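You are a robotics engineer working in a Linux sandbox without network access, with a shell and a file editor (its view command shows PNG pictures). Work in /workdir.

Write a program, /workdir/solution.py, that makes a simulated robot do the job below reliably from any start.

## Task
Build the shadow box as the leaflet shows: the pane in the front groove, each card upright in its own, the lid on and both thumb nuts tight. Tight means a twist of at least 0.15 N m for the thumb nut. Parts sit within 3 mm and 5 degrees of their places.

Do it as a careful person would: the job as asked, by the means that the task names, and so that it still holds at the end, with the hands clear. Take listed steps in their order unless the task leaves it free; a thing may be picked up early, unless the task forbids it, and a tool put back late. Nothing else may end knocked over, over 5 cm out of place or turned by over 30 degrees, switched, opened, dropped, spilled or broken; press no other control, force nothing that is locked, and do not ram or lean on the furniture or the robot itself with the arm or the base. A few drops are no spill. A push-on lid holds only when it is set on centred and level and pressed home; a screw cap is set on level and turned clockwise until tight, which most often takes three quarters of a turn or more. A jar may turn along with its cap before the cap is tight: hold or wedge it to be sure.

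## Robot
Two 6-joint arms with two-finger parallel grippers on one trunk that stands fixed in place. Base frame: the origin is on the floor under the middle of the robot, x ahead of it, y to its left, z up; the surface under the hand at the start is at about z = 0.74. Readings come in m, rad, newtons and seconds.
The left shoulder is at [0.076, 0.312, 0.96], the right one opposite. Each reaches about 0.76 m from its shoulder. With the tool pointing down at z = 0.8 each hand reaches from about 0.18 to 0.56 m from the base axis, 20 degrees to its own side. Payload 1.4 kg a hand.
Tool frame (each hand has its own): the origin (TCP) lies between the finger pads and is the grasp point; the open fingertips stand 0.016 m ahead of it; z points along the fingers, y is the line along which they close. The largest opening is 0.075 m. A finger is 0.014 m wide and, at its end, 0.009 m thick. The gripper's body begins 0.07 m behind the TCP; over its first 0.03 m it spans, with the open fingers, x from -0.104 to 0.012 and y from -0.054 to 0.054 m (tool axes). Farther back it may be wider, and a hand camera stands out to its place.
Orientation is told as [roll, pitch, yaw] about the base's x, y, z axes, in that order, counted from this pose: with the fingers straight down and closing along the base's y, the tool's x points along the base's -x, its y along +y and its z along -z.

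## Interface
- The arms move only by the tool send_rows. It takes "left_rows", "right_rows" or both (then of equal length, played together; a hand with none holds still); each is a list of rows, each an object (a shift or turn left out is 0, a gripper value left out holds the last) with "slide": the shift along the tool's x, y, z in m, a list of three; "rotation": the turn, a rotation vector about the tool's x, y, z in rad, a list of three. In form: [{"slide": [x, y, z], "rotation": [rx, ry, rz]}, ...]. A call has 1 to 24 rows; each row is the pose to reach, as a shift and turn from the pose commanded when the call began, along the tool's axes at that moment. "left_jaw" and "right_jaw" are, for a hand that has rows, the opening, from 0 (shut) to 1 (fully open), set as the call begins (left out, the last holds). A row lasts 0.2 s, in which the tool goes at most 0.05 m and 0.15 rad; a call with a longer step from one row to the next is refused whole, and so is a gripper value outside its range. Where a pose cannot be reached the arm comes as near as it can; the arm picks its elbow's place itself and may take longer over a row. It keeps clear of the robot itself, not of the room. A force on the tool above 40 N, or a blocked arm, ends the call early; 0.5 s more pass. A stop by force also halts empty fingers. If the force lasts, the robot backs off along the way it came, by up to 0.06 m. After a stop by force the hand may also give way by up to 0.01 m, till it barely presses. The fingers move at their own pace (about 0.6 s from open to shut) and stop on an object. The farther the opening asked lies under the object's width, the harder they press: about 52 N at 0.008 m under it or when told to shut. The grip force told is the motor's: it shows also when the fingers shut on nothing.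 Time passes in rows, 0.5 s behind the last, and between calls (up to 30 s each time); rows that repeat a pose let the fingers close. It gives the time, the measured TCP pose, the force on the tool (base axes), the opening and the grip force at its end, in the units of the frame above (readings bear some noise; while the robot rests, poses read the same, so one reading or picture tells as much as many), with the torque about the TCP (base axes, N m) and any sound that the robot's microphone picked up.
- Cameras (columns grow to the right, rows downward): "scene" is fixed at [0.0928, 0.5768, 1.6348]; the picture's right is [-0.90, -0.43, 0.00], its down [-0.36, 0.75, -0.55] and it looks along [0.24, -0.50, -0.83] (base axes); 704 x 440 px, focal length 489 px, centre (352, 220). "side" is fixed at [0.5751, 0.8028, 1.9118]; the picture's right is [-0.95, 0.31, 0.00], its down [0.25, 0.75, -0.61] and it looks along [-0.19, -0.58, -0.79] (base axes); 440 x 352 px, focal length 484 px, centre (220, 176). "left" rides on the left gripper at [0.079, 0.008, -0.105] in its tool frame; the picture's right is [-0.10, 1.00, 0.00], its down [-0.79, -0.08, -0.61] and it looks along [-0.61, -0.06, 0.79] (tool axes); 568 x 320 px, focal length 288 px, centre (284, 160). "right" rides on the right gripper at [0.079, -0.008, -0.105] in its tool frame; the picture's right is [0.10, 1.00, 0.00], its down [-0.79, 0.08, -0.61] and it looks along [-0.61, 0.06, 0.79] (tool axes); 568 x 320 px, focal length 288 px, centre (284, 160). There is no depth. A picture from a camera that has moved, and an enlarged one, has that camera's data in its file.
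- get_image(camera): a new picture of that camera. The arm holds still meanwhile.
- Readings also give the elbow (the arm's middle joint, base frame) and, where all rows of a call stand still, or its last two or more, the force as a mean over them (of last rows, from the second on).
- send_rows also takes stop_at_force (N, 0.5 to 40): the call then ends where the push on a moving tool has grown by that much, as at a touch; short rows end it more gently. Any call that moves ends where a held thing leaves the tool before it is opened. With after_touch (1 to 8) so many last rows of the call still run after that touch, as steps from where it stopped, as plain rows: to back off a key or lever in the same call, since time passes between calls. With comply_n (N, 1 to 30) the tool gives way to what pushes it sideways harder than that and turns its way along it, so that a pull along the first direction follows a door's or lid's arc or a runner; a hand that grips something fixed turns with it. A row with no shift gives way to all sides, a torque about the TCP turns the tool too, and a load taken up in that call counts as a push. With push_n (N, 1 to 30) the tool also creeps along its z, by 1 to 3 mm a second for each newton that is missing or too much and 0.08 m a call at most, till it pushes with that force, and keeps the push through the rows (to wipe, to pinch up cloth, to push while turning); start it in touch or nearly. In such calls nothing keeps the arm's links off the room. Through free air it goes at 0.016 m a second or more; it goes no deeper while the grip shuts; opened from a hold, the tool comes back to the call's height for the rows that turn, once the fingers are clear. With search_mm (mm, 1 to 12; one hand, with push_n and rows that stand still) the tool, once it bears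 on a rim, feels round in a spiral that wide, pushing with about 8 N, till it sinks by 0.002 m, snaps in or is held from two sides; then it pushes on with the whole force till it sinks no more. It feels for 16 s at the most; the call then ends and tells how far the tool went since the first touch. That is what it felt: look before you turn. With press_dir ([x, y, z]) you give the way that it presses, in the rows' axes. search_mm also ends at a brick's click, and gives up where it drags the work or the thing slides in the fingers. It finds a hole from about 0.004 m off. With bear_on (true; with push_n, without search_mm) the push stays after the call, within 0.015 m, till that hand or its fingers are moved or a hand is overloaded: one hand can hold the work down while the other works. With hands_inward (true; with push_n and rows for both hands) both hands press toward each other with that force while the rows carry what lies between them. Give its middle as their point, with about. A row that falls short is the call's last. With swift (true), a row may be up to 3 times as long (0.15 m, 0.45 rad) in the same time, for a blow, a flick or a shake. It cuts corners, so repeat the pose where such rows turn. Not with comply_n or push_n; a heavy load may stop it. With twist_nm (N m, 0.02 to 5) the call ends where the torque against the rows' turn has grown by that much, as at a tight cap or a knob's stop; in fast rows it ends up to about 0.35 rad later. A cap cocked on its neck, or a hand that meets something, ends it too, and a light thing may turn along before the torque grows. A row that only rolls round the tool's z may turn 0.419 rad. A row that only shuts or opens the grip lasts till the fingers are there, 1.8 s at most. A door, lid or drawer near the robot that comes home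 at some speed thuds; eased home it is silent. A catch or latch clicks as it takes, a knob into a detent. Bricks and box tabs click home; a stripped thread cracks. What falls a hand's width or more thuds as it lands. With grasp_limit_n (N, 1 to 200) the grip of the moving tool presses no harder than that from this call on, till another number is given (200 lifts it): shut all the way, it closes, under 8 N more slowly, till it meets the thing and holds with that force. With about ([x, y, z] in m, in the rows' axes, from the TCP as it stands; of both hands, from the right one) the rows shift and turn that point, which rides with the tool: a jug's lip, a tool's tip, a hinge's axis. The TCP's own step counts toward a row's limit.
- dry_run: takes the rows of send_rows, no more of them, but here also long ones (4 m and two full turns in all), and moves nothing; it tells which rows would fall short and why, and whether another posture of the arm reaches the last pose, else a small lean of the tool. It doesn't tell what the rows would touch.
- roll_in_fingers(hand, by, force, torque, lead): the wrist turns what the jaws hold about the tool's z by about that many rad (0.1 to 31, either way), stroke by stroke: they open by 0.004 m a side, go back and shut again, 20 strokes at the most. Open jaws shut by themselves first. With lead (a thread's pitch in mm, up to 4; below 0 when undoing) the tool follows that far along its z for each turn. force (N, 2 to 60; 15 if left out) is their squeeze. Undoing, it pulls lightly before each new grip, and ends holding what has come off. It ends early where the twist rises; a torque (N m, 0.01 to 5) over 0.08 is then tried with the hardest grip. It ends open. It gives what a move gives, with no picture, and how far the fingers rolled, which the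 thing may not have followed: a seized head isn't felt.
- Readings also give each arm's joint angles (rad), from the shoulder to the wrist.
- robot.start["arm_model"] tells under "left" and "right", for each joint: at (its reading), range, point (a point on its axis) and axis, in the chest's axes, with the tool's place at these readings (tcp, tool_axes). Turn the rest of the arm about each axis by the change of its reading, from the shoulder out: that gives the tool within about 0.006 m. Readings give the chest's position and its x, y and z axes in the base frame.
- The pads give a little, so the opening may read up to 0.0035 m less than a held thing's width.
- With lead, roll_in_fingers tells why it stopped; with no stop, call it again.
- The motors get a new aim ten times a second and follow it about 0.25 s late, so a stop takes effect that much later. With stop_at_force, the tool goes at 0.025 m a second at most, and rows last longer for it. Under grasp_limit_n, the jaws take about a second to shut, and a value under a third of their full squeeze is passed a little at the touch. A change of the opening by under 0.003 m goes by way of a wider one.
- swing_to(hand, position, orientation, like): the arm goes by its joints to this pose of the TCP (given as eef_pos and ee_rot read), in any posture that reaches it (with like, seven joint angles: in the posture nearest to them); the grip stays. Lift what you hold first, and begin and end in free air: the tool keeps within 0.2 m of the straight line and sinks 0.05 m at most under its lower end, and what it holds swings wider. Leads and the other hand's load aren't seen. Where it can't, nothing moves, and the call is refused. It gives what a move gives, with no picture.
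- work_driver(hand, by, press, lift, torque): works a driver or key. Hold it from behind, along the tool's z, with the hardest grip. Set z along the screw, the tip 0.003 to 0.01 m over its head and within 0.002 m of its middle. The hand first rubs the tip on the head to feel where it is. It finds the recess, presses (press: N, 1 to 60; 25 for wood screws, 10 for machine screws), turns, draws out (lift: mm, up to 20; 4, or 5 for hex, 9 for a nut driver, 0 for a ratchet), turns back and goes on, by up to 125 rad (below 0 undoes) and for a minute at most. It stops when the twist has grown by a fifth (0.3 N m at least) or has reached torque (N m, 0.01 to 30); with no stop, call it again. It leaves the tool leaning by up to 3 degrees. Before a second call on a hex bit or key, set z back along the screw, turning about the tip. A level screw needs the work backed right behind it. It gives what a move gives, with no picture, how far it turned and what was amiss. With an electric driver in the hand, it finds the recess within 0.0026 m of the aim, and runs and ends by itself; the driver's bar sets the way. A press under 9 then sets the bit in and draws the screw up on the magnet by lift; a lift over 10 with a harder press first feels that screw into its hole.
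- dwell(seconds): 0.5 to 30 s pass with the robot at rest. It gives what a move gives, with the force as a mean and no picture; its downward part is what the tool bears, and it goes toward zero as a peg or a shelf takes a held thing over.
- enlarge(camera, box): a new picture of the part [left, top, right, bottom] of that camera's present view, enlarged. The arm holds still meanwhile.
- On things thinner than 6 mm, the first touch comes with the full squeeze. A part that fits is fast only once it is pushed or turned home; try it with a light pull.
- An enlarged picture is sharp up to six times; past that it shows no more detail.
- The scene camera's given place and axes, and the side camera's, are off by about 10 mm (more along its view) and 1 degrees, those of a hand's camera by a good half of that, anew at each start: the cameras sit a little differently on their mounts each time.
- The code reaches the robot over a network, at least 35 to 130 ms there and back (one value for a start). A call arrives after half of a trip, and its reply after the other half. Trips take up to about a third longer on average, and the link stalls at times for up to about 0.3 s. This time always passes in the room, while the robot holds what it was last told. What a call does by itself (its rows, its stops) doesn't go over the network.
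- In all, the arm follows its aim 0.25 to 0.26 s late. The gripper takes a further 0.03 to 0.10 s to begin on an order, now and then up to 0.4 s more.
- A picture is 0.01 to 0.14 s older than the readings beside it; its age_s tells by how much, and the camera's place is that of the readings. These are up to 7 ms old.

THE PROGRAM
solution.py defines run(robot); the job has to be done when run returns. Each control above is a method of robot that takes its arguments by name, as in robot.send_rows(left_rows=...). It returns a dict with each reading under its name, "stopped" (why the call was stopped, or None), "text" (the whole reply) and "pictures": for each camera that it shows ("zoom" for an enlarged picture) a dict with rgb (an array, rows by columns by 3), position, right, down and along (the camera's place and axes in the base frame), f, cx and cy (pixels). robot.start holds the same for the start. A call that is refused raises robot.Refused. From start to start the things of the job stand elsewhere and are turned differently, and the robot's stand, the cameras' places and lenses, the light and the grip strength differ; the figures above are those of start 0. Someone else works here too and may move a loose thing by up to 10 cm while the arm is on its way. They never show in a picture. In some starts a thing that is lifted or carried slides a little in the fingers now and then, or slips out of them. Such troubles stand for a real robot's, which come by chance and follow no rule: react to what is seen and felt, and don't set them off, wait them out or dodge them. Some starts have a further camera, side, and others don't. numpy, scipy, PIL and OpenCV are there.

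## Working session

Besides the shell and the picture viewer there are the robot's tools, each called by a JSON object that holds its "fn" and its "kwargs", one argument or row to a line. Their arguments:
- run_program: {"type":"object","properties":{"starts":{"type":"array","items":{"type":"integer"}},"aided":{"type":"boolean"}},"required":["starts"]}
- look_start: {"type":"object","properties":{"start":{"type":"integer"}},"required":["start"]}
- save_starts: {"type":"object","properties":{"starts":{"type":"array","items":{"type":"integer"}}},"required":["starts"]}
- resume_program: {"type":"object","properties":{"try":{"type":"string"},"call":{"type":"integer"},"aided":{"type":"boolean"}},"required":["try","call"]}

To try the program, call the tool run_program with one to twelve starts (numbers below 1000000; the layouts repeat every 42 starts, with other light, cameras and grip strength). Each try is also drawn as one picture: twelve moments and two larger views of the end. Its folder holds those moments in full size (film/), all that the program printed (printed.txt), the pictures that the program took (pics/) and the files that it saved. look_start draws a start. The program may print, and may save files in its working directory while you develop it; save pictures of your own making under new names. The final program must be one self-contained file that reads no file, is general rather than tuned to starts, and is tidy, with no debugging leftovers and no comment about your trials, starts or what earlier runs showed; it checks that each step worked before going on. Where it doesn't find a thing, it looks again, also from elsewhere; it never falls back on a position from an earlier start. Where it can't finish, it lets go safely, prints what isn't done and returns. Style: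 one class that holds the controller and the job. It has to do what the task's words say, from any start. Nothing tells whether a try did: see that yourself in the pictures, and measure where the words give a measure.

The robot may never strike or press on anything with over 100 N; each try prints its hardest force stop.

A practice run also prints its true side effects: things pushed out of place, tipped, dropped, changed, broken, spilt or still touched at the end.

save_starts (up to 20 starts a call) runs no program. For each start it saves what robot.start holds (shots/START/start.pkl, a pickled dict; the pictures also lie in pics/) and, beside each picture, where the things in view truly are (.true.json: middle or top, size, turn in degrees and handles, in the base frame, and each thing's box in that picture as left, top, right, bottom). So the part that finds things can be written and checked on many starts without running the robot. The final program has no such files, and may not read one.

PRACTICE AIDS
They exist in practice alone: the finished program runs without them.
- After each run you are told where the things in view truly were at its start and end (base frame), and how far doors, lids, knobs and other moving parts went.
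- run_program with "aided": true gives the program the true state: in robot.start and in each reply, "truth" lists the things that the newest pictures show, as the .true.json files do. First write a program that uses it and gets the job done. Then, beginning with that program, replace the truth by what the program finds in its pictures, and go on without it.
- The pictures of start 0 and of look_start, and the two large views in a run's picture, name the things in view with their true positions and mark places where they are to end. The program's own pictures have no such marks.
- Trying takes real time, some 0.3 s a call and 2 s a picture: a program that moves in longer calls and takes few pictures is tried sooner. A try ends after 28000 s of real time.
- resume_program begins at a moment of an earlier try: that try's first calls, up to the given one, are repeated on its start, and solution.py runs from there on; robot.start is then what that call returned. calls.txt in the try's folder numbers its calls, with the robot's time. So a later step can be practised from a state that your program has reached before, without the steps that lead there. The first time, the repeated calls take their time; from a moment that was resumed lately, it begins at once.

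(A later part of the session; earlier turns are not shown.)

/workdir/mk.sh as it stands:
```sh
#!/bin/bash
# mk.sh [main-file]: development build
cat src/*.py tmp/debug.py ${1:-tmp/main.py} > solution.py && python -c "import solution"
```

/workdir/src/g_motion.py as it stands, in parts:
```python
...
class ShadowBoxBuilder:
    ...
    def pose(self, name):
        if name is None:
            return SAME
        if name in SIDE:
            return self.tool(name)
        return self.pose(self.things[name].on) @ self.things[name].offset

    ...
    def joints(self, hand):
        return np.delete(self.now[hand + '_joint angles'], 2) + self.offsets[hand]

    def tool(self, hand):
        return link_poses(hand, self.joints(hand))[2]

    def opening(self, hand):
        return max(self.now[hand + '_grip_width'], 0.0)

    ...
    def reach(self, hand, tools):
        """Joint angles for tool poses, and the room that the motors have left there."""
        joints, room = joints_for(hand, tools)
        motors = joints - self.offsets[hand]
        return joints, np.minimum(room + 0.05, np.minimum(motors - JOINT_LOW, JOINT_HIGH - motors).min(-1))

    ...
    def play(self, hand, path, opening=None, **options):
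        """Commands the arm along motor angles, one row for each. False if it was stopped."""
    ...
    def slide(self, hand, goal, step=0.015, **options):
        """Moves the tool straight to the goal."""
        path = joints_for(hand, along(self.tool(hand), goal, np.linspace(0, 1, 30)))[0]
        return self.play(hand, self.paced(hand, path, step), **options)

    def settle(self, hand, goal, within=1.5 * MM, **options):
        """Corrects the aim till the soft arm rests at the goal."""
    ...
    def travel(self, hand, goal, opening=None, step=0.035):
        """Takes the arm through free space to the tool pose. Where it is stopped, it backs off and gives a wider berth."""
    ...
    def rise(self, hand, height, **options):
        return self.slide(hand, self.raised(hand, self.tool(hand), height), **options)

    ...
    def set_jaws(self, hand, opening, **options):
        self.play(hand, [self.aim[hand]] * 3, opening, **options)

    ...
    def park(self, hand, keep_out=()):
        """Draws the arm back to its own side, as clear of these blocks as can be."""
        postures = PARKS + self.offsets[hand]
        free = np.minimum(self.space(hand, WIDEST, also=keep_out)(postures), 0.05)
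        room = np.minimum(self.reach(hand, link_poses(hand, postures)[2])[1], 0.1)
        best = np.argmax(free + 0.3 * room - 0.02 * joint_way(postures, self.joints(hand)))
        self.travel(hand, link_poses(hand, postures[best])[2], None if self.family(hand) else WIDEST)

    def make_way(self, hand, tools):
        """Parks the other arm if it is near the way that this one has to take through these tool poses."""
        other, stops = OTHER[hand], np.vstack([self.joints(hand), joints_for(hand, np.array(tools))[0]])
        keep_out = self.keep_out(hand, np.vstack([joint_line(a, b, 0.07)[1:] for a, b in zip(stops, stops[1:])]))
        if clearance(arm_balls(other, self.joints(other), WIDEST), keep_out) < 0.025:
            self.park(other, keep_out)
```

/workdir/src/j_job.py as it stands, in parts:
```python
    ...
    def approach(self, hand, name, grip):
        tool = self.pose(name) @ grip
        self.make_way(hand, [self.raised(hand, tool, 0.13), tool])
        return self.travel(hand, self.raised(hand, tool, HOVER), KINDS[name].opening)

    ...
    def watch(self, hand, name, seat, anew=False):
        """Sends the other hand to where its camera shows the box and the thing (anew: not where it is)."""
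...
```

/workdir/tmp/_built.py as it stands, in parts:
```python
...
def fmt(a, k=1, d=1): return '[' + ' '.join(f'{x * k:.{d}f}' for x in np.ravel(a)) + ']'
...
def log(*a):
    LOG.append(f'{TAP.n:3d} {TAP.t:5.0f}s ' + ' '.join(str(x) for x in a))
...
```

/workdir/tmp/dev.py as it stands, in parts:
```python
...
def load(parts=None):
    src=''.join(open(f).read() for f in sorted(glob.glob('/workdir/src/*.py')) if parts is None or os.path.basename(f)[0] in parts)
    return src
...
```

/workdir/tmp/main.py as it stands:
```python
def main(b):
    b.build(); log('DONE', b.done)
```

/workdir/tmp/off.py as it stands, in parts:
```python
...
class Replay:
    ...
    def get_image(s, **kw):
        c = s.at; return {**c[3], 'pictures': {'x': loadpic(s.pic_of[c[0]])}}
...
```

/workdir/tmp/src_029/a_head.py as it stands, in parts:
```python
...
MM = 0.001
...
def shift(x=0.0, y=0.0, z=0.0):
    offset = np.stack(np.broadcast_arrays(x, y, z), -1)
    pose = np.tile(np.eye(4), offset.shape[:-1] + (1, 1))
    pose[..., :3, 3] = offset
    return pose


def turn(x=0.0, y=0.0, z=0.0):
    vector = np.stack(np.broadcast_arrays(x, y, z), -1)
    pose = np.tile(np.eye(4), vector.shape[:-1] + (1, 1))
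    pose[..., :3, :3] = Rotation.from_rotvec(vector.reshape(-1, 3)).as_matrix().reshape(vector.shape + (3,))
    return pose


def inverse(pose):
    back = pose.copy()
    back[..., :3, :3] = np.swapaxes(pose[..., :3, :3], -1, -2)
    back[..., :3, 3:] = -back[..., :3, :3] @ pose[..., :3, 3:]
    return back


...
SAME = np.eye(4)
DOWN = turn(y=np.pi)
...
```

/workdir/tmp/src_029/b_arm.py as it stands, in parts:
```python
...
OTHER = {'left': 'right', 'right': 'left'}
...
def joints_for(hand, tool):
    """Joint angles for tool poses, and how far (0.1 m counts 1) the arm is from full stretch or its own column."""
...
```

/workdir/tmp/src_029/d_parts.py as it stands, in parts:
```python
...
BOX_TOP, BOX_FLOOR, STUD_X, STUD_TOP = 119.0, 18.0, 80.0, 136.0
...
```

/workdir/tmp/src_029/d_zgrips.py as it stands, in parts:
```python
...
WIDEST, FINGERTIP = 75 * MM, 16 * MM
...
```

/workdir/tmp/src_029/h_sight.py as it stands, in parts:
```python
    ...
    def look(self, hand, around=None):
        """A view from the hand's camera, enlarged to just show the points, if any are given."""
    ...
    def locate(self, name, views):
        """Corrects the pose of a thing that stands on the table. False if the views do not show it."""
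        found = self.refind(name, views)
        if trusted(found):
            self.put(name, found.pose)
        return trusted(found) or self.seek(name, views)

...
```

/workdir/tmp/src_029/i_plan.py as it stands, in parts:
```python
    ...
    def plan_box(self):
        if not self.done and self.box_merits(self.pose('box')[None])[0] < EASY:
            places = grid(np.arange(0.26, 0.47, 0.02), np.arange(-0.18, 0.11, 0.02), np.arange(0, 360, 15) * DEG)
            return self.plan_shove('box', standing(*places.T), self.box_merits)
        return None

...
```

```bash
cd /workdir && sed -n '/SHOVE box/,/shoved/p' runs/030_start29/log.txt | cut -c1-190; echo; grep -B7 'grasped False' runs/030_start21/log.txt | cut -c1-170; echo; grep -h -A1 'force on the tool changed' runs/030_start{20,21,22,24,30,31}/log.txt | grep slide | cut -c1-150
```

```text
 58   119s SHOVE box [8.8 105.1 0.0][0.0 0.0 -4.0]
 58   119s GRASP box right [-77 0 110] tilt -0
 59   139s     travel r [0.451 -0.138 0.905] left [-2.3 0.9 -2.1] room 0.23 free 23 w 50.0
 60   139s   find box [60] share 0.88 n 572 [2.1 0.2 1.2][-0.2 -0.5 0.4] 0.4s
 61   141s     slide r [-2.3 1.9 -32.7] left [-0.0 1.8 0.3][-0.1 -0.4 -0.1] F [-0.3 -0.8 1.8] w 50.0
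 62   143s     slide r [-0.1 1.8 -24.3] left [0.7 0.7 2.0][-0.1 -0.1 0.0] F [0.2 0.5 1.3] w 50.0
 63   144s     slide r [-0.8 0.6 -2.0] left [0.0 0.5 -2.0][0.1 -0.0 -0.1] F [4.7 1.3 -1.2] w 50.0
 64   145s     slide r [-0.0 0.4 2.0] left [-1.7 1.0 -1.9][0.0 -0.2 -0.1] F [3.5 1.6 0.5] w 50.0
 65   146s     slide r [1.6 1.1 1.9] left [-0.3 0.6 -0.9][0.1 0.1 0.0] F [-1.3 -2.0 -1.2] w 50.0
 66   147s   grasped True w 24.3
 67   148s     slide r [0.0 0.0 12.0] left [1.7 2.4 -4.4][-1.2 0.3 0.3] F [0.1 -1.5 -1.7] w 26.2
 68   152s     slide r [-113.2 2.8 3.5] left [42.9 -2.2 -4.2][-1.3 10.7 -4.0] F [6.2 -8.0 7.8] w 24.2
 69   153s     slide r [-43.0 0.8 -3.9] left [40.9 -1.8 -4.4][-1.3 10.3 -4.0] F [10.5 -6.5 12.1] w 24.2
 70   154s     slide r [-41.0 1.0 -2.9] left [34.1 -1.1 -2.9][-1.6 8.6 -3.5] F [10.8 -8.1 16.6] w 24.5
 71   155s     slide r [-34.2 1.0 -2.2] left [3.7 -2.6 3.6][0.6 1.5 2.4] F [6.3 1.2 17.1] w 23.8
 72   156s     slide r [-3.5 -2.7 -3.7] left [-9.6 -1.6 4.1][0.8 -2.4 2.6] F [7.1 3.2 18.3] w 24.0
 73   157s     slide r [0.0 0.0 -12.0] left [-33.9 1.6 1.3][0.4 -8.3 0.7] F [1.2 1.7 12.1] w 24.2
 75   160s     slide r [0.0 0.0 60.0] left [-15.2 -2.5 -4.6][1.0 -4.5 0.3] F [0.1 0.4 -1.5] w 50.2
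 76   160s   find box [76] share 0.03 n 24 [-0.9 0.9 0.2][0.1 -0.0 0.2] 0.3s
 76   160s   find box [76] share 0.13 n 90 [-1.2 -38.5 1.8][-0.2 0.1 -0.1] 0.9s
 76   160s   find box [76] share 0.84 n 318 [-0.1 -110.0 1.1][0.3 -0.4 0.5] 1.0s
 76   160s   find box [76] share 0.84 n 319 [-0.1 -110.0 1.1][0.3 -0.4 0.5] 0.3s
 76   160s   SEEK box True
 76   160s   shoved, off [4.7 -41.8 1.1][0.3 -0.3 3.7] 

 45    66s GRASP box right [35 53 110] tilt -0
 47   111s     travel r [0.352 -0.106 0.905] left [0.5 0.8 0.1] room 0.27 free 29 w 49.8
 48   111s   find box [48] share 0.70 n 423 [-0.4 2.0 0.0][-0.5 -0.4 -0.1] 0.2s
 49   113s     slide r [-0.2 -2.2 -31.1] left [-0.5 -0.3 1.1][0.4 -0.3 -0.2] F [-0.1 1.0 1.4] w 49.8
 50   114s   ! send_rows | stopped in row 2 (right hand): the force on the tool changed by as much as was asked; the commanded pose now lies on the row's line, as far alo
 50   114s     slide r [-0.2 0.6 -25.1] left [-0.3 -0.4 13.5][0.3 -0.2 -0.1] F [-1.2 -1.3 0.1] w 49.8
 51   116s     slide r [0.0 0.0 55.0] left [-1.2 -0.4 -3.1][0.0 0.4 -0.2] F [-1.1 -0.6 -1.6] w 49.8
 51   116s   grasped False w 49.8
--
 51   116s GRASP box right [35 53 110] tilt -0
 52   124s     travel r [0.351 -0.109 0.905] left [-1.4 0.5 -1.4] room 0.26 free 30 w 49.8
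 53   124s   find box [53] share 0.70 n 415 [1.1 0.3 -0.3][0.0 -0.2 0.0] 0.3s
 54   127s     slide r [-2.2 0.7 -32.6] left [0.3 0.5 -0.3][-0.3 0.0 -0.0] F [0.4 -0.6 0.9] w 49.8
 55   128s   ! send_rows | stopped in row 2 (right hand): the force on the tool changed by as much as was asked; the commanded pose now lies on the row's line, as far alo
 55   128s     slide r [0.0 -0.6 -23.7] left [0.2 0.2 12.7][-0.3 -0.1 -0.0] F [-1.5 -1.7 2.5] w 49.8
 56   130s     slide r [0.0 0.0 55.0] left [-0.6 -0.4 -3.2][0.2 0.1 0.3] F [0.0 0.2 -1.3] w 49.8
 56   130s   grasped False w 49.8
--
 56   130s GRASP box right [35 53 110] tilt -0
 57   141s     travel r [0.351 -0.108 0.905] left [0.4 0.5 -2.1] room 0.26 free 31 w 49.8
 58   141s   find box [58] share 0.70 n 424 [0.3 -0.5 -0.2][0.0 0.0 0.1] 0.3s
 59   144s     slide r [0.4 1.1 -33.4] left [-0.1 -1.5 1.9][0.2 0.2 0.0] F [0.3 0.6 0.0] w 49.8
 60   145s   ! send_rows | stopped in row 2 (right hand): the force on the tool changed by as much as was asked; the commanded pose now lies on the row's line, as far alo
 60   145s     slide r [0.7 1.3 -25.9] left [0.7 -1.4 13.0][0.2 0.2 0.1] F [-0.9 -1.4 1.3] w 49.8
 61   146s     slide r [0.0 0.0 55.0] left [1.1 1.7 -3.1][-0.1 -0.3 0.1] F [0.2 0.8 -1.2] w 49.8
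 61   146s   grasped False w 49.8
--
 61   146s GRASP box right [35 53 110] tilt -0
 62   157s     travel r [0.351 -0.108 0.904] left [-0.6 -1.8 0.3] room 0.26 free 29 w 49.8
 63   157s   find box [63] share 0.70 n 420 [-0.8 0.1 0.0][0.1 0.1 0.1] 0.3s
 64   160s     slide r [-0.0 -2.2 -30.7] left [0.9 0.5 -0.1][-0.5 -0.2 -0.0] F [0.0 0.1 0.5] w 49.8
 65   161s   ! send_rows | stopped in row 2 (right hand): the force on the tool changed by as much as was asked; the commanded pose now lies on the row's line, as far alo
 65   161s     slide r [0.4 -0.9 -23.9] left [1.6 0.7 13.0][-0.5 -0.2 -0.0] F [-0.1 -0.8 2.0] w 49.8
 66   163s     slide r [0.0 0.0 55.0] left [-1.6 0.6 -1.2][0.2 0.0 -0.1] F [0.0 0.4 -1.0] w 49.8
 66   163s   grasped False w 49.8

368   723s     slide r [0.0 1.3 -8.6] left [-1.2 -0.3 5.8][-0.5 0.1 0.1] F [0.5 2.5 2.3] w 23.0
 50   114s     slide r [-0.2 0.6 -25.1] left [-0.3 -0.4 13.5][0.3 -0.2 -0.1] F [-1.2 -1.3 0.1] w 49.8
 55   128s     slide r [0.0 -0.6 -23.7] left [0.2 0.2 12.7][-0.3 -0.1 -0.0] F [-1.5 -1.7 2.5] w 49.8
 60   145s     slide r [0.7 1.3 -25.9] left [0.7 -1.4 13.0][0.2 0.2 0.1] F [-0.9 -1.4 1.3] w 49.8
 65   161s     slide r [0.4 -0.9 -23.9] left [1.6 0.7 13.0][-0.5 -0.2 -0.0] F [-0.1 -0.8 2.0] w 49.8
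380   780s     slide r [0.7 -1.2 -9.5] left [0.1 -0.3 6.3][-0.1 0.5 -0.1] F [-2.1 0.5 0.3] w 24.6
475   981s     slide r [-1.6 0.8 -23.6] left [-0.6 -0.5 3.0][-0.0 -0.3 0.2] F [0.6 0.3 -0.4] w 44.1
511  1049s     slide r [-0.2 0.9 -12.4] left [-6.4 0.2 6.3][-0.4 -1.0 0.5] F [1.7 3.0 0.4] w 22.8
486  1013s     slide r [0.1 -0.1 -12.2] left [-0.2 0.0 7.0][0.4 -0.4 0.0] F [-0.6 -0.4 1.5] w 24.2
352   650s     slide r [0.7 -0.3 -8.9] left [-0.1 -0.4 6.5][-0.3 -0.1 -0.1] F [-0.4 0.4 2.3] w 24.3
497   982s     slide r [0.6 -0.5 -10.6] left [0.1 0.4 6.6][-0.3 -0.3 0.2] F [-0.6 -1.4 -0.3] w 23.1
313   667s     slide l [0.2 0.6 -20.3] left [-0.3 -0.0 14.5][-0.2 -0.3 -0.1] F [-2.2 2.7 -0.9] w 14.7
328   692s     slide l [0.3 -0.5 -20.7] left [1.3 -0.2 12.4][0.4 -0.1 -0.1] F [-0.8 2.4 0.4] w 14.8
515  1100s     slide r [0.5 -1.2 -9.2] left [-1.1 -1.0 5.6][-0.3 -0.8 0.0] F [-1.2 -1.2 1.0] w 23.1
```

```bash
cd /workdir && grep '==' runs/030_start21/log.txt | head -3; grep '==' runs/030_start29/log.txt | head; cat > tmp/x1.py <<'E'
RESUME = ('030_start21', 44)
def main(b):
    hand, grip, target = b.plan_box(); name = 'box'; log(hand, grip)
    b.make_way(hand, [b.pose(name) @ grip, target @ grip]); b.approach(hand, name, grip); b.locate('box', [b.look(hand)])
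    goal = b.pose(name) @ grip
    b.settle(hand, shift(z=0.024) @ goal, 4 * MM)
    for h in (20, 16, 13, 10, 7, 4, 1):
        b.slide(hand, shift(z=h * MM) @ goal); log(h, fmt(b.now[hand + '_wrist_torque'], 1, 2), fmt(b.joints(hand), 1, 2))
    b.look(hand); TAP.get_image(camera='scene')
    b.watch(hand, 'box', SAME); b.look(OTHER[hand])
E
python - <<'E'
import pickle
for r in ('030_start21','030_start25','030_start29'):
    print(r, list(pickle.load(open(f'/workdir/runs/{r}/dump.pkl','rb'))[0])[:12])
E
```

```text
 45    66s ==  survey real 584s cpu 102s
 45    66s ==  before backing real 584s cpu 102s
 95   209s ==  before sky real 880s cpu 154s
 45    67s ==  survey real 587s cpu 100s
 45    67s ==  before backing real 587s cpu 100s
105   210s ==  slipped real 837s cpu 140s
030_start21 [45, 77, 82, 85, 88, 93, 95, 106, 112, 115, 118, 123]
030_start25 [45, 73, 80, 86, 89, 92, 100, 106, 109, 112, 120, 125]
030_start29 [45, 87, 93, 96, 99, 102, 105]
```

View /workdir/runs/030_start29/film.png

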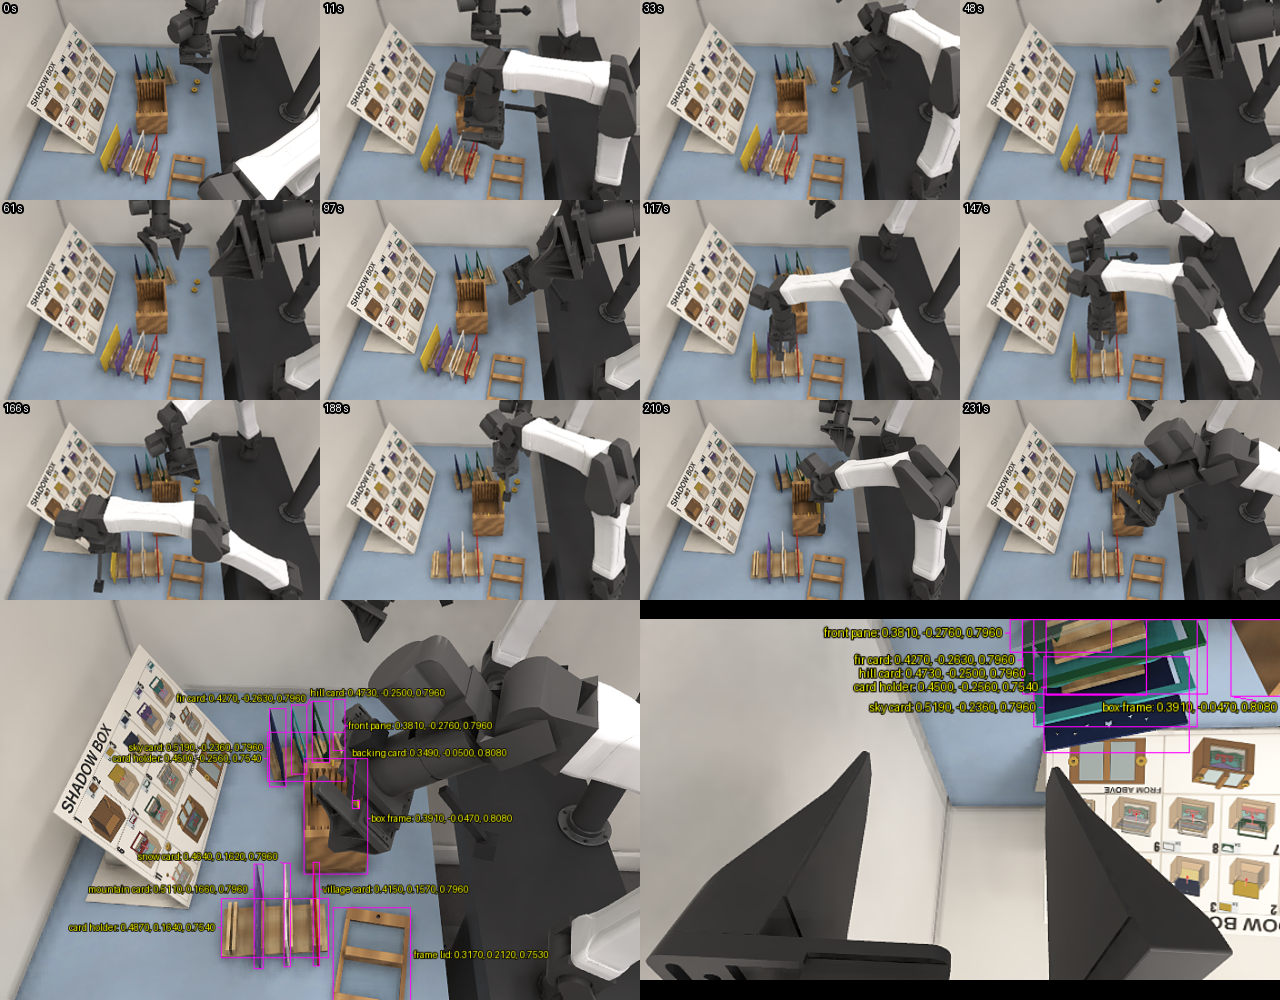

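```bash
cd /workdir && sed -i 's/44)/45)/' tmp/x1.py && ./mk.sh tmp/x1.py
```

```text
(no output)
```

{"fn": "resume_program", "kwargs": {
  "try": "030_start21",
  "call": 45,
  "aided": true
}}

```text
start 21: the program ran to its end; ended at 126 s after 16 calls; force stops 0; side effects: sb frame is still touched; picture: runs/031_start21/film.png
truly, at the start (base frame, m): box frame middle [0.413, -0.077, 0.808], turned 146.0 degrees; front pane middle [0.368, -0.265, 0.796], turned -88.0 degrees; snow card middle [0.409, 0.133, 0.796], turned -83.0 degrees; fir card middle [0.416, -0.263, 0.796], turned -88.0 degrees; village card middle [0.361, 0.127, 0.796], turned -83.0 degrees; hill card middle [0.463, -0.262, 0.796], turned -88.0 degrees; mountain card middle [0.456, 0.139, 0.796], turned -83.0 degrees; sky card middle [0.511, -0.26, 0.796], turned -88.0 degrees; backing card middle [0.504, 0.145, 0.796], turned -83.0 degrees; frame lid middle [0.255, 0.15, 0.753], turned -84.0 degrees; thumb nut middle [0.225, -0.138, 0.747], turned 24.0 degrees; thumb nut middle [0.279, -0.347, 0.747], turned 127.0 degrees; card holder middle [0.433, 0.136, 0.754], turned -83.0 degrees; card holder middle [0.439, -0.262, 0.754], turned -88.0 degrees; shadow box leaflet middle [0.68, -0.133, 0.873], turned -89.0 degrees
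truly, at the end (base frame, m): box frame middle [0.413, -0.077, 0.808], turned 146.0 degrees; front pane middle [0.368, -0.265, 0.796], turned -88.0 degrees; snow card middle [0.409, 0.133, 0.796], turned -83.0 degrees; fir card middle [0.416, -0.263, 0.796], turned -88.0 degrees; village card middle [0.361, 0.127, 0.796], turned -83.0 degrees; hill card middle [0.463, -0.262, 0.796], turned -88.0 degrees; mountain card middle [0.456, 0.139, 0.796], turned -83.0 degrees; sky card middle [0.511, -0.26, 0.796], turned -88.0 degrees; backing card middle [0.504, 0.145, 0.796], turned -83.0 degrees; frame lid middle [0.255, 0.15, 0.753], turned -84.0 degrees; thumb nut middle [0.225, -0.138, 0.747], turned 24.0 degrees; thumb nut middle [0.279, -0.347, 0.747], turned 127.0 degrees; card holder middle [0.433, 0.136, 0.754], turned -83.0 degrees; card holder middle [0.439, -0.262, 0.754], turned -88.0 degrees; shadow box leaflet middle [0.68, -0.133, 0.873], turned -89.0 degrees; ribbon reel middle [0.285, 0.505, 0.749], turned -80.0 degrees
```

```bash
cd /workdir && cut -c1-170 runs/031_start21/log.txt; ls runs/031_start21/pics | grep png; python - <<'E'
import cv2, glob, numpy as np
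ps = sorted(glob.glob('/workdir/runs/031_start21/pics/*.png'))[-3:]
ims = [cv2.resize(cv2.imread(p), (760, 450)) for p in ps]
cv2.imwrite('/workdir/tmp/a.png', np.vstack([np.hstack(ims[:2]), np.hstack([ims[2], 0 * ims[2]])]))
E
```

```text
 45     0s right [[-1.     0.     0.     0.035]
 [ 0.     1.     0.     0.053]
 [-0.     0.    -1.     0.11 ]
 [ 0.     0.     0.     1.   ]]
 47   111s     travel r [0.352 -0.106 0.905] left [-0.1 0.5 -1.1] room 0.27 free 30 w 50.1
 48   111s   find box [48] share 0.69 n 419 [-0.2 1.8 -0.2][-0.4 -0.5 0.0] 0.2s
 49   113s     slide r [-0.7 -2.3 -32.4] left [-0.1 -0.5 1.0][0.2 -0.6 -0.0] F [-0.7 0.2 0.9] w 50.1
 50   114s     slide r [0.2 0.5 -5.0] left [0.3 -0.4 -0.3][0.1 -0.1 -0.3] F [-0.4 -0.1 1.0] w 50.1
 50   114s 20 [-0.05 0.04 -0.01] [0.70 0.32 1.90 0.92 1.56 -1.82]
 51   114s     slide r [0.4 0.1 -3.7] left [0.3 -0.6 0.5][0.1 -0.0 -0.3] F [0.2 0.1 0.6] w 50.1
 51   114s 16 [-0.02 0.00 -0.02] [0.70 0.32 1.91 0.90 1.56 -1.82]
 52   115s     slide r [0.6 0.3 -3.5] left [-0.6 0.5 0.7][0.0 -0.1 -0.2] F [-0.7 0.3 1.2] w 50.1
 52   115s 13 [-0.01 0.02 -0.03] [0.70 0.33 1.91 0.89 1.56 -1.83]
 53   116s     slide r [-0.8 -0.0 -3.7] left [-0.7 0.8 2.6][-0.0 -0.1 -0.2] F [1.0 0.1 7.2] w 50.0
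 53   116s 10 [0.31 0.06 0.06] [0.70 0.33 1.92 0.89 1.56 -1.83]
 54   117s     slide r [-1.0 -0.3 -5.6] left [-1.0 0.0 4.0][-0.0 -0.0 -0.1] F [-2.0 -0.8 15.4] w 49.8
 54   117s 7 [0.67 0.19 0.08] [0.70 0.33 1.92 0.88 1.56 -1.83]
 55   117s     slide r [-0.8 0.6 -7.0] left [-0.9 -0.0 5.8][-0.2 -0.1 -0.1] F [-2.4 -2.5 25.4] w 49.7
 55   117s 4 [0.98 0.30 0.18] [0.70 0.33 1.93 0.87 1.56 -1.83]
 56   118s     slide r [-0.7 0.6 -8.8] left [-0.7 -1.0 5.2][0.0 -0.0 -0.1] F [-4.2 -1.9 27.4] w 49.6
 56   118s 1 [1.02 0.26 0.18] [0.70 0.34 1.94 0.86 1.56 -1.83]
 59   125s     travel l [0.408 0.105 0.925] left [-0.6 -0.6 -1.0] room 0.85 free 55 w 74.9
 61   126s end real 30s cpu 15s
055_scene.png
059_right.png
069_right.png
070_scene.png
074_left.png
```

View /workdir/tmp/a.png

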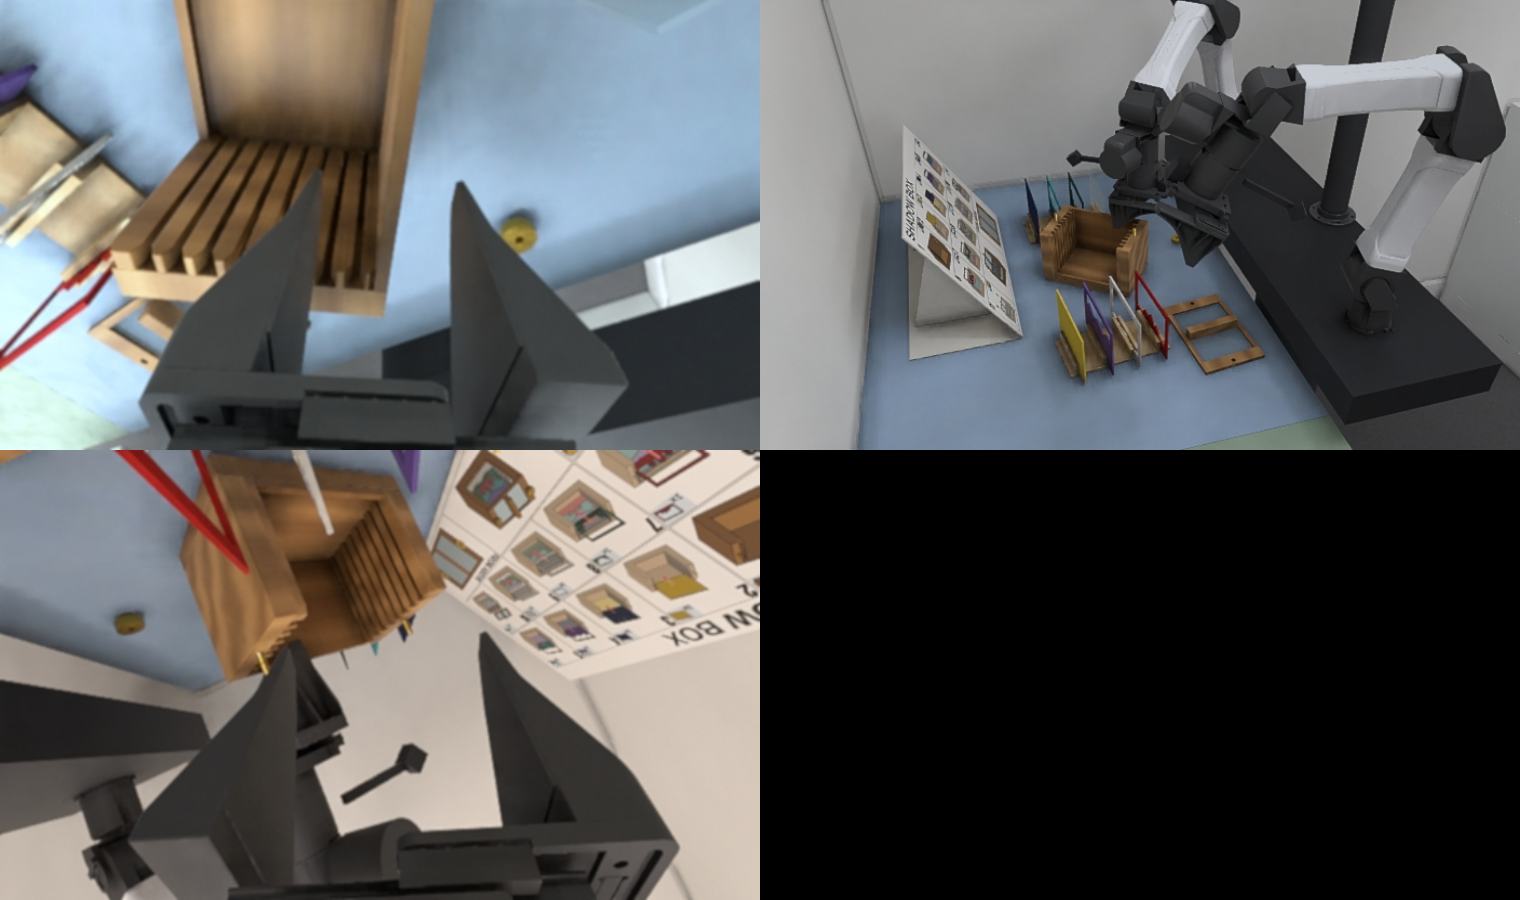

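```bash
cd /workdir && grep -h 'GRASP backing' runs/02[5-7]*/log.txt runs/030*/log.txt | awk '{print $6,$7,$8,$10}' | sort | uniq -c; cat > tmp/x1.py <<'E'
RESUME = ('030_start21', 45)
def main(b):
    global VERBOSE; VERBOSE = False
    hand = 'right'; b.park('left')
    def probe(at, top, deep):
        b.slide(hand, shift(z=top) @ at); b.settle(hand, shift(z=top) @ at, MM); f0 = b.now[hand + '_ft_force'][2]
        for h in np.arange(top, deep, -2 * MM):
            b.play(hand, [joints_for(hand, shift(z=h) @ at)[0] - b.offsets[hand] + sag])
            if b.now[hand + '_ft_force'][2] > f0 + 5: break
        r = inverse(box) @ b.tool(hand) @ shift(z=FINGERTIP); F = b.now[hand + '_ft_force']
        b.slide(hand, shift(z=top) @ at)
        return r, F
    # outside the back wall (outer face y=56), slanted side (-x of tool) toward the wall
    g = lambda d, yaw, x=0: shift(x, 0.056 + d, BOX_TOP * MM) @ turn(z=yaw) @ DOWN @ shift(z=-FINGERTIP)
    box = b.pose('box'); yaw = -np.pi / 2
    log(b.reach(hand, box @ g(0.02, yaw))[1], b.reach(hand, box @ g(0.02, 0))[1], b.reach(hand, box @ g(0.02, np.pi))[1])
    b.travel(hand, shift(z=0.06) @ box @ g(0.0, yaw), 0.04); b.locate('box', [b.look(hand)]); box = b.pose('box'); b.set_jaws(hand, 0.004)
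    top = 0.012
    for d in (-2, 9, 13, 17, 21, 25, 29, 33, 38, 44, 50, 58):
        at = box @ g(d * MM, yaw); b.slide(hand, shift(z=top) @ at); b.settle(hand, shift(z=top) @ at, MM); sag = b.aim[hand] + b.offsets[hand] - b.joints(hand)
        r, F = probe(at, top, -0.07); log('side', d, fmt((r[:3, 3] - [0, 0.056, BOX_TOP * MM]), 1e3), fmt(box[:3, :3].T @ F))
        top = r[2, 3] - BOX_TOP * MM + 0.005
    b.rise(hand, 0.1)
    yaw = 0; b.travel(hand, shift(z=0.03) @ box @ g(0.0, yaw)); top = 0.012
    for d in (0, 5, 7, 9, 11, 13, 16, 19):
        at = box @ g(d * MM, yaw, -0.02); b.slide(hand, shift(z=top) @ at); b.settle(hand, shift(z=top) @ at, MM); sag = b.aim[hand] + b.offsets[hand] - b.joints(hand)
        r, F = probe(at, top, -0.06); log('back', d, fmt((r[:3, 3] - [0, 0.056, BOX_TOP * MM]), 1e3), fmt(box[:3, :3].T @ F), b.opening(hand))
        top = r[2, 3] - BOX_TOP * MM + 0.008
    b.rise(hand, 0.1)
E
./mk.sh tmp/x1.py
```

```text
      6 [-11 0 98] -42
      1 [-20 -0 101] -20
      5 [-30 0 101] -20
      4 [-33 0 100] -30
      3 [-36 0 98] -42
      8 [-5 0 101] -20
      1 [-61 0 98] -42
     12 [-8 0 100] -30
      1 [14 0 98] -42
      1 [33 -0 100] -30
      4 [36 -0 98] -42
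```

{"fn": "resume_program", "kwargs": {
  "try": "030_start21",
  "call": 45,
  "aided": true
}}

```text
start 21: the program ran to its end; ended at 332 s after 284 calls; force stops 0; side effects: none; picture: runs/032_start21/film.png
truly, at the start (base frame, m): box frame middle [0.413, -0.077, 0.808], turned 146.0 degrees; front pane middle [0.368, -0.265, 0.796], turned -88.0 degrees; snow card middle [0.409, 0.133, 0.796], turned -83.0 degrees; fir card middle [0.416, -0.263, 0.796], turned -88.0 degrees; village card middle [0.361, 0.127, 0.796], turned -83.0 degrees; hill card middle [0.463, -0.262, 0.796], turned -88.0 degrees; mountain card middle [0.456, 0.139, 0.796], turned -83.0 degrees; sky card middle [0.511, -0.26, 0.796], turned -88.0 degrees; backing card middle [0.504, 0.145, 0.796], turned -83.0 degrees; frame lid middle [0.255, 0.15, 0.753], turned -84.0 degrees; thumb nut middle [0.225, -0.138, 0.747], turned 24.0 degrees; thumb nut middle [0.279, -0.347, 0.747], turned 127.0 degrees; card holder middle [0.433, 0.136, 0.754], turned -83.0 degrees; card holder middle [0.439, -0.262, 0.754], turned -88.0 degrees; shadow box leaflet middle [0.68, -0.133, 0.873], turned -89.0 degrees
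truly, at the end (base frame, m): box frame middle [0.413, -0.077, 0.808], turned 146.0 degrees; front pane middle [0.368, -0.265, 0.796], turned -88.0 degrees; snow card middle [0.409, 0.133, 0.796], turned -83.0 degrees; fir card middle [0.416, -0.263, 0.796], turned -88.0 degrees; village card middle [0.361, 0.127, 0.796], turned -83.0 degrees; hill card middle [0.463, -0.262, 0.796], turned -88.0 degrees; mountain card middle [0.456, 0.139, 0.796], turned -83.0 degrees; sky card middle [0.511, -0.26, 0.796], turned -88.0 degrees; backing card middle [0.504, 0.145, 0.796], turned -83.0 degrees; frame lid middle [0.255, 0.15, 0.753], turned -84.0 degrees; thumb nut middle [0.225, -0.138, 0.747], turned 24.0 degrees; thumb nut middle [0.279, -0.347, 0.747], turned 127.0 degrees; card holder middle [0.439, -0.262, 0.754], turned -88.0 degrees; card holder middle [0.433, 0.136, 0.754], turned -83.0 degrees; shadow box leaflet middle [0.68, -0.133, 0.873], turned -89.0 degrees; ribbon reel middle [0.285, 0.505, 0.749], turned -80.0 degrees
```

```bash
cd /workdir && cut -c1-170 runs/032_start21/log.txt
```

```text
 46    97s     travel l [0.332 0.227 1.023] left [-2.2 -0.5 -0.5] room 0.54 free 63 w 74.9
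 46    97s 0.521298714346083 0.1469133360934869 0.5506242031823045
 47   101s     travel r [0.379 -0.128 0.935] left [-0.2 0.5 0.1] room 0.26 free 59 w 39.7
 48   101s   find box [48] share 0.72 n 489 [1.4 0.7 0.4][-0.5 -0.0 -0.1] 0.2s
 62   113s side -2 [0.4 -2.0 -0.3] [-0.6 -1.1 5.1]
 81   129s side 9 [1.1 8.9 -13.1] [0.4 1.4 8.0]
 96   141s side 13 [1.1 13.8 -12.8] [-0.5 -1.5 9.3]
109   151s side 17 [0.9 18.1 -13.2] [-0.9 -3.0 9.5]
119   159s side 21 [-0.0 20.8 -12.1] [-0.4 -0.7 4.1]
129   167s side 25 [0.9 25.1 -12.6] [0.9 0.4 5.5]
138   174s side 29 [-0.5 29.4 -12.7] [-1.7 -2.2 7.5]
158   190s side 33 [-0.5 32.5 -30.2] [-1.5 -0.6 6.2]
166   197s side 38 [0.5 38.1 -30.5] [0.8 -0.3 7.9]
178   206s side 44 [-0.1 44.5 -31.5] [-2.2 -1.0 10.4]
190   216s side 50 [-0.2 52.1 -30.5] [1.1 0.7 6.0]
213   234s side 58 [1.2 59.2 -50.3] [-0.5 1.0 6.5]
215   239s     travel r [0.377 -0.129 0.905] left [-1.0 0.2 -0.5] room 0.17 free 29 w 4.1
228   250s back 0 [-19.2 -0.9 -0.3] [-0.4 -1.6 5.9] 0.0041
240   259s back 5 [-19.8 4.8 -0.9] [1.1 -0.6 10.4] 0.0039
253   270s back 7 [-20.2 7.9 -1.0] [1.1 0.5 6.6] 0.0039
262   277s back 9 [-19.8 9.1 -0.6] [0.6 -0.4 5.5] 0.0039
277   289s back 11 [-19.1 11.7 -0.9] [1.3 -0.2 8.4] 0.0039
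303   310s back 13 [-18.4 15.1 -28.5] [0.6 -0.0 8.2] 0.0038
314   319s back 16 [-19.1 16.9 -28.1] [0.5 -0.2 7.4] 0.0038
328   330s back 19 [-19.7 20.6 -30.8] [-0.1 -0.2 5.9] 0.004
329   332s end real 132s cpu 4s
```

```bash
cd /workdir && python - <<'E'
import pickle, numpy as np
np.set_printoptions(precision=2, suppress=True, linewidth=170)
st, calls = pickle.load(open('runs/030_start29/dump.pkl','rb'))
for c in calls:
    if 66 <= c[0] <= 75 or 104<=c[0]<=105:
        r = c[3]; h = 'right' if c[0] < 100 else 'left'
        if h + '_eef_pos' in r: print(c[0], np.array(r[h+'_eef_pos'])*1e3, np.array(r[h+'_ft_force']), np.array(r[h+'_wrist_torque']), np.array(r[h+'_joint angles']), r[h+'_grip_width'], [l for l in r['text'].split('\n') if not l.startswith(('left_', 'right_', 't:', 'chest'))])
E
grep -h 'GRASP \(lid\|box\)' runs/02[5-7]*/log.txt runs/030*/log.txt | awk '{print $4,$6,$7,$8,$10}' | sort | uniq -c; echo; for f in runs/02[5-7]*/log.txt runs/030*/log.txt; do awk -v f=$f '/SHOVE box/{p=1;m=0} p&&/slide/&&/w (2[0-9]|[3-7])\./{s=$0; sub(/.*left \[/,"",s); split(s,a,/[] []+/); d=sqrt(a[1]^2+a[2]^2+a[3]^2); if(d>m)m=d} p&&/GRASP/{g=$6" "$7" "$8" "$10} /shoved/&&p{p=0; printf "%s %s maxlag %.0f %s\n", substr(f,6,12), g, m, substr($0,index($0,"off"),48)}' $f; done
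```

```text
66 [ 457.9 -123.3  853.3] [-0.6 -2.8 -0.5] [ 0.45 -0.04 -0.01] [0.38 0.83 0.   1.16 1.1  1.54 0.3 ] 0.0243 ["right joints allow a turn about the tool's z of: [1.745, -2.443]"]
67 [ 459.4 -126.1  861.1] [ 0.1 -1.5 -1.7] [ 0.07  0.   -0.05] [0.38 0.83 0.   1.13 1.13 1.56 0.3 ] 0.0262 ["right joints allow a turn about the tool's z of: [1.745, -2.443]"]
68 [ 388.9 -124.1  868.8] [ 6.2 -8.   7.8] [ 0.63 -0.51 -0.74] [0.47 0.41 0.   1.76 0.77 1.65 0.53] 0.0242 ["right joints allow a turn about the tool's z of: [1.571, -2.618]"]
69 [ 387.2 -124.5  867.9] [10.5 -6.5 12.1] [ 0.35 -0.67 -0.88] [0.47 0.41 0.   1.76 0.77 1.65 0.53] 0.0242 ["right joints allow a turn about the tool's z of: [1.571, -2.618]"]
70 [ 379.8 -123.8  867.3] [10.8 -8.1 16.6] [ 0.58 -0.92 -1.08] [0.47 0.41 0.   1.76 0.8  1.64 0.53] 0.0245 ["right joints allow a turn about the tool's z of: [1.571, -2.618]"]
71 [ 349.  -120.8  867.3] [ 6.3  1.2 17.1] [-0.9  -0.8   0.09] [0.49 0.41 0.   1.77 0.88 1.55 0.45] 0.0238 ["right joints allow a turn about the tool's z of: [1.571, -2.618]"]
72 [ 335.6 -122.8  867.4] [ 7.1  3.2 18.3] [-1.05 -0.69  0.13] [0.48 0.42 0.   1.77 0.94 1.51 0.44] 0.024 ["right joints allow a turn about the tool's z of: [1.571, -2.618]"]
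73 [ 302.9 -127.1  862.3] [ 1.2  1.7 12.1] [-0.82 -0.66  0.13] [0.49 0.44 0.   1.8  1.01 1.45 0.43] 0.0242 ["right joints allow a turn about the tool's z of: [1.571, -2.618]"]
74 [ 298.7 -123.8  860.9] [ 0.3 -1.2  4.7] [ 0.03  0.03 -0.04] [0.49 0.45 0.   1.81 1.01 1.42 0.42] 0.0505 ["right joints allow a turn about the tool's z of: [1.571, -2.618]"]
75 [ 281.9 -122.8  920.4] [ 0.1  0.4 -1.5] [ 0.01 -0.01  0.03] [0.49 0.38 0.   1.68 1.27 1.37 0.41] 0.0502 ["right joints allow a turn about the tool's z of: [1.571, -2.618]"]
105 [347.2 -14.2 884.2] [-0.2 -0.3 -1.1] [-0.01 -0.03 -0.03] [ 0.7   0.35  0.    1.88  0.41  1.08 -0.65] 0.0 ["left joints allow a turn about the tool's z of: [1.396, -2.793]", 'stopped in row 8 (left hand): the held thing left the tool; the commanded pose is now the measured one']
      4 box [-0 53 110] -0
      2 box [-77 -3 110] -10
      2 box [-77 -40 109] -20
     18 box [-77 0 110] -0
      1 box [-77 3 110] -10
      1 box [-77 5 109] -20
      1 box [0 53 110] -0
      2 box [3 53 110] -10
      4 box [35 53 110] -0
      4 box [77 -0 110] -0
      5 box [77 0 110] -0
      1 box [77 3 110] -10
     12 lid [-0 -3 26] 12
     17 lid [0 0 26] -0
      9 lid [0 3 26] -10
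      8 lid [0 5 25] -20
      2 lid [0 8 24] -30

025_start126 [-0 53 110] -0 maxlag 8 off [0.2 9.3 1.3][0.6 -0.3 -0.7] err [4.3 -6.1 3
025_start128 [-77 0 110] -0 maxlag 11 off [-7.7 -2.4 1.6][0.2 -0.3 -0.1] err [-4.4 -0.
025_start132 [77 0 110] -0 maxlag 13 off [9.7 -0.5 1.7][0.0 -0.3 -0.7] err [3.1 -8.8 
025_start136 [0 53 110] -0 maxlag 10 off [-6.8 6.2 0.0][0.4 -0.0 0.3] err [-2.2 -9.1 
025_start138 [77 -0 110] -0 maxlag 9 off [6.9 2.8 2.5][0.1 0.9 -0.1] err [-3.9 5.4 4.
025_start139 [-77 0 110] -0 maxlag 8 off [-4.5 3.1 2.7][0.5 0.3 -0.4] err [11.7 -2.7 
025_start140 [-77 0 110] -0 maxlag 9 off [-5.2 -5.3 2.5][-0.0 -0.6 -0.7] err [6.7 2.7
025_start141 [-77 -40 109] -20 maxlag 7 off [-5.9 -5.1 2.5][0.1 0.3 0.3] err [8.8 7.6 4.
025_start143 [77 -0 110] -0 maxlag 11 off [4.1 1.4 3.6][0.2 0.8 -0.4] err [-6.0 1.1 5.
025_start144 [-77 0 110] -0 maxlag 14 off [-9.7 -0.5 1.1][0.2 0.7 -0.3] err [3.9 -1.1 
026_start126 [-0 53 110] -0 maxlag 9 off [1.0 7.3 2.4][0.5 -0.5 -1.0] err [4.2 -6.5 4
026_start132 [77 0 110] -0 maxlag 14 off [9.1 -0.5 2.2][-0.1 -0.3 -0.4] err [2.6 -8.2
026_start138 [77 -0 110] -0 maxlag 9 off [7.9 1.4 3.0][-0.2 0.8 -0.1] err [-5.4 5.2 5
026_start169 [3 53 110] -10 maxlag 8 off [-5.3 6.4 1.3][-0.1 0.9 0.7] err [2.4 4.1 3.
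026_start171 [-77 -3 110] -10 maxlag 7 off [-9.5 -6.1 1.6][0.5 0.2 -0.4] err [1.7 5.0 3
026_start171 [-77 0 110] -0 maxlag 7 off [-10.2 2.4 2.0][0.9 -0.1 0.7] err [0.7 5.5 3
026_start171 [-77 0 110] -0 maxlag 9 off [-6.4 0.7 2.0][0.7 0.1 0.1] err [-0.3 6.0 4.
026_start173 [-77 0 110] -0 maxlag 23 off [8.2 0.0 1.8][-0.2 -0.2 1.7] err [-7.5 -13.8
026_start175 [-77 0 110] -0 maxlag 27 off [-7.5 4.1 1.6][0.3 -0.6 -0.3] err [-9.6 4.1 
026_start176 [-77 0 110] -0 maxlag 10 off [-7.2 -0.9 1.8][-0.1 -0.4 0.2] err [1.8 -8.6
026_start177 [-77 0 110] -0 maxlag 10 off [-8.6 1.8 3.3][-0.1 0.7 -0.2] err [1.8 -6.9 
027_start126 [-0 53 110] -0 maxlag 8 off [1.1 9.3 0.5][0.8 -0.5 -1.0] err [4.6 -7.4 2
027_start140 [-77 0 110] -0 maxlag 9 off [-9.3 -5.3 2.5][-0.1 -0.4 -1.5] err [8.0 2.6
027_start210 [-0 53 110] -0 maxlag 8 off [-0.6 8.8 3.3][0.6 -0.5 -0.7] err [5.9 -7.1 
027_start211 [3 53 110] -10 maxlag 8 off [-4.1 5.9 2.6][0.0 0.7 0.2] err [1.4 4.8 4.6
027_start212 [-77 0 110] -0 maxlag 8 off [-6.6 -1.6 2.1][0.4 -0.2 -0.6] err [-3.0 0.2
027_start213 [77 3 110] -10 maxlag 8 off [8.5 2.1 2.0][-0.6 -0.4 0.1] err [1.6 3.7 4.
027_start213 [77 0 110] -0 maxlag 7 off [10.0 -4.8 3.4][-1.0 0.1 0.8] err [0.9 4.7 5
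027_start216 [77 0 110] -0 maxlag 12 off [8.8 -1.6 3.0][0.0 -0.4 -0.2] err [4.6 -8.4 
027_start217 [-77 0 110] -0 maxlag 11 off [-7.9 2.2 1.6][0.3 -0.4 -0.2] err [-11.9 8.7
027_start218 [-77 0 110] -0 maxlag 15 off [-9.9 0.9 1.8][0.1 -0.4 0.3] err [2.2 -8.3 3
027_start219 [-77 0 110] -0 maxlag 11 off [-7.0 2.6 3.0][-0.4 0.5 1.0] err [1.3 -9.0 5
030_start20/ [-77 0 110] -0 maxlag 11 off [-5.9 -0.9 3.1][0.0 -0.2 -0.2] 
030_start21/ [35 53 110] -0 maxlag 0 off [63.0 31.5 0.0][0.6 -0.7 174.9] 
030_start21/ [35 53 110] -0 maxlag 0 off [61.9 31.3 -0.3][0.8 -0.7 174.9] 
030_start21/ [35 53 110] -0 maxlag 0 off [61.6 31.8 -0.5][0.8 -0.7 175.0] 
030_start21/ [35 53 110] -0 maxlag 0 off [62.4 31.7 -0.5][0.7 -0.6 175.1] 
030_start22/ [-77 0 110] -0 maxlag 11 off [-7.6 0.8 0.9][0.6 -0.3 -0.3] 
030_start23/ [-77 3 110] -10 maxlag 8 off [-8.9 8.3 0.9][-0.7 0.6 0.7] 
030_start25/ [77 0 110] -0 maxlag 7 off [12.6 -3.1 1.5][-0.7 -0.2 1.0] 
030_start26/ [-77 -3 110] -10 maxlag 9 off [-6.6 -2.2 -0.1][0.2 0.1 -0.3] 
030_start28/ [-77 -40 109] -20 maxlag 7 off [-3.6 -9.2 3.3][-0.0 0.8 -0.1] 
030_start29/ [-77 0 110] -0 maxlag 43 off [4.7 -41.8 1.1][0.3 -0.3 3.7] 
030_start30/ [-77 5 109] -20 maxlag 11 off [-5.9 11.9 1.7][-0.3 -0.6 0.5] 
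030_start31/ [77 -0 110] -0 maxlag 12 off [6.8 -3.0 2.4][-0.2 0.4 -0.2] 
```

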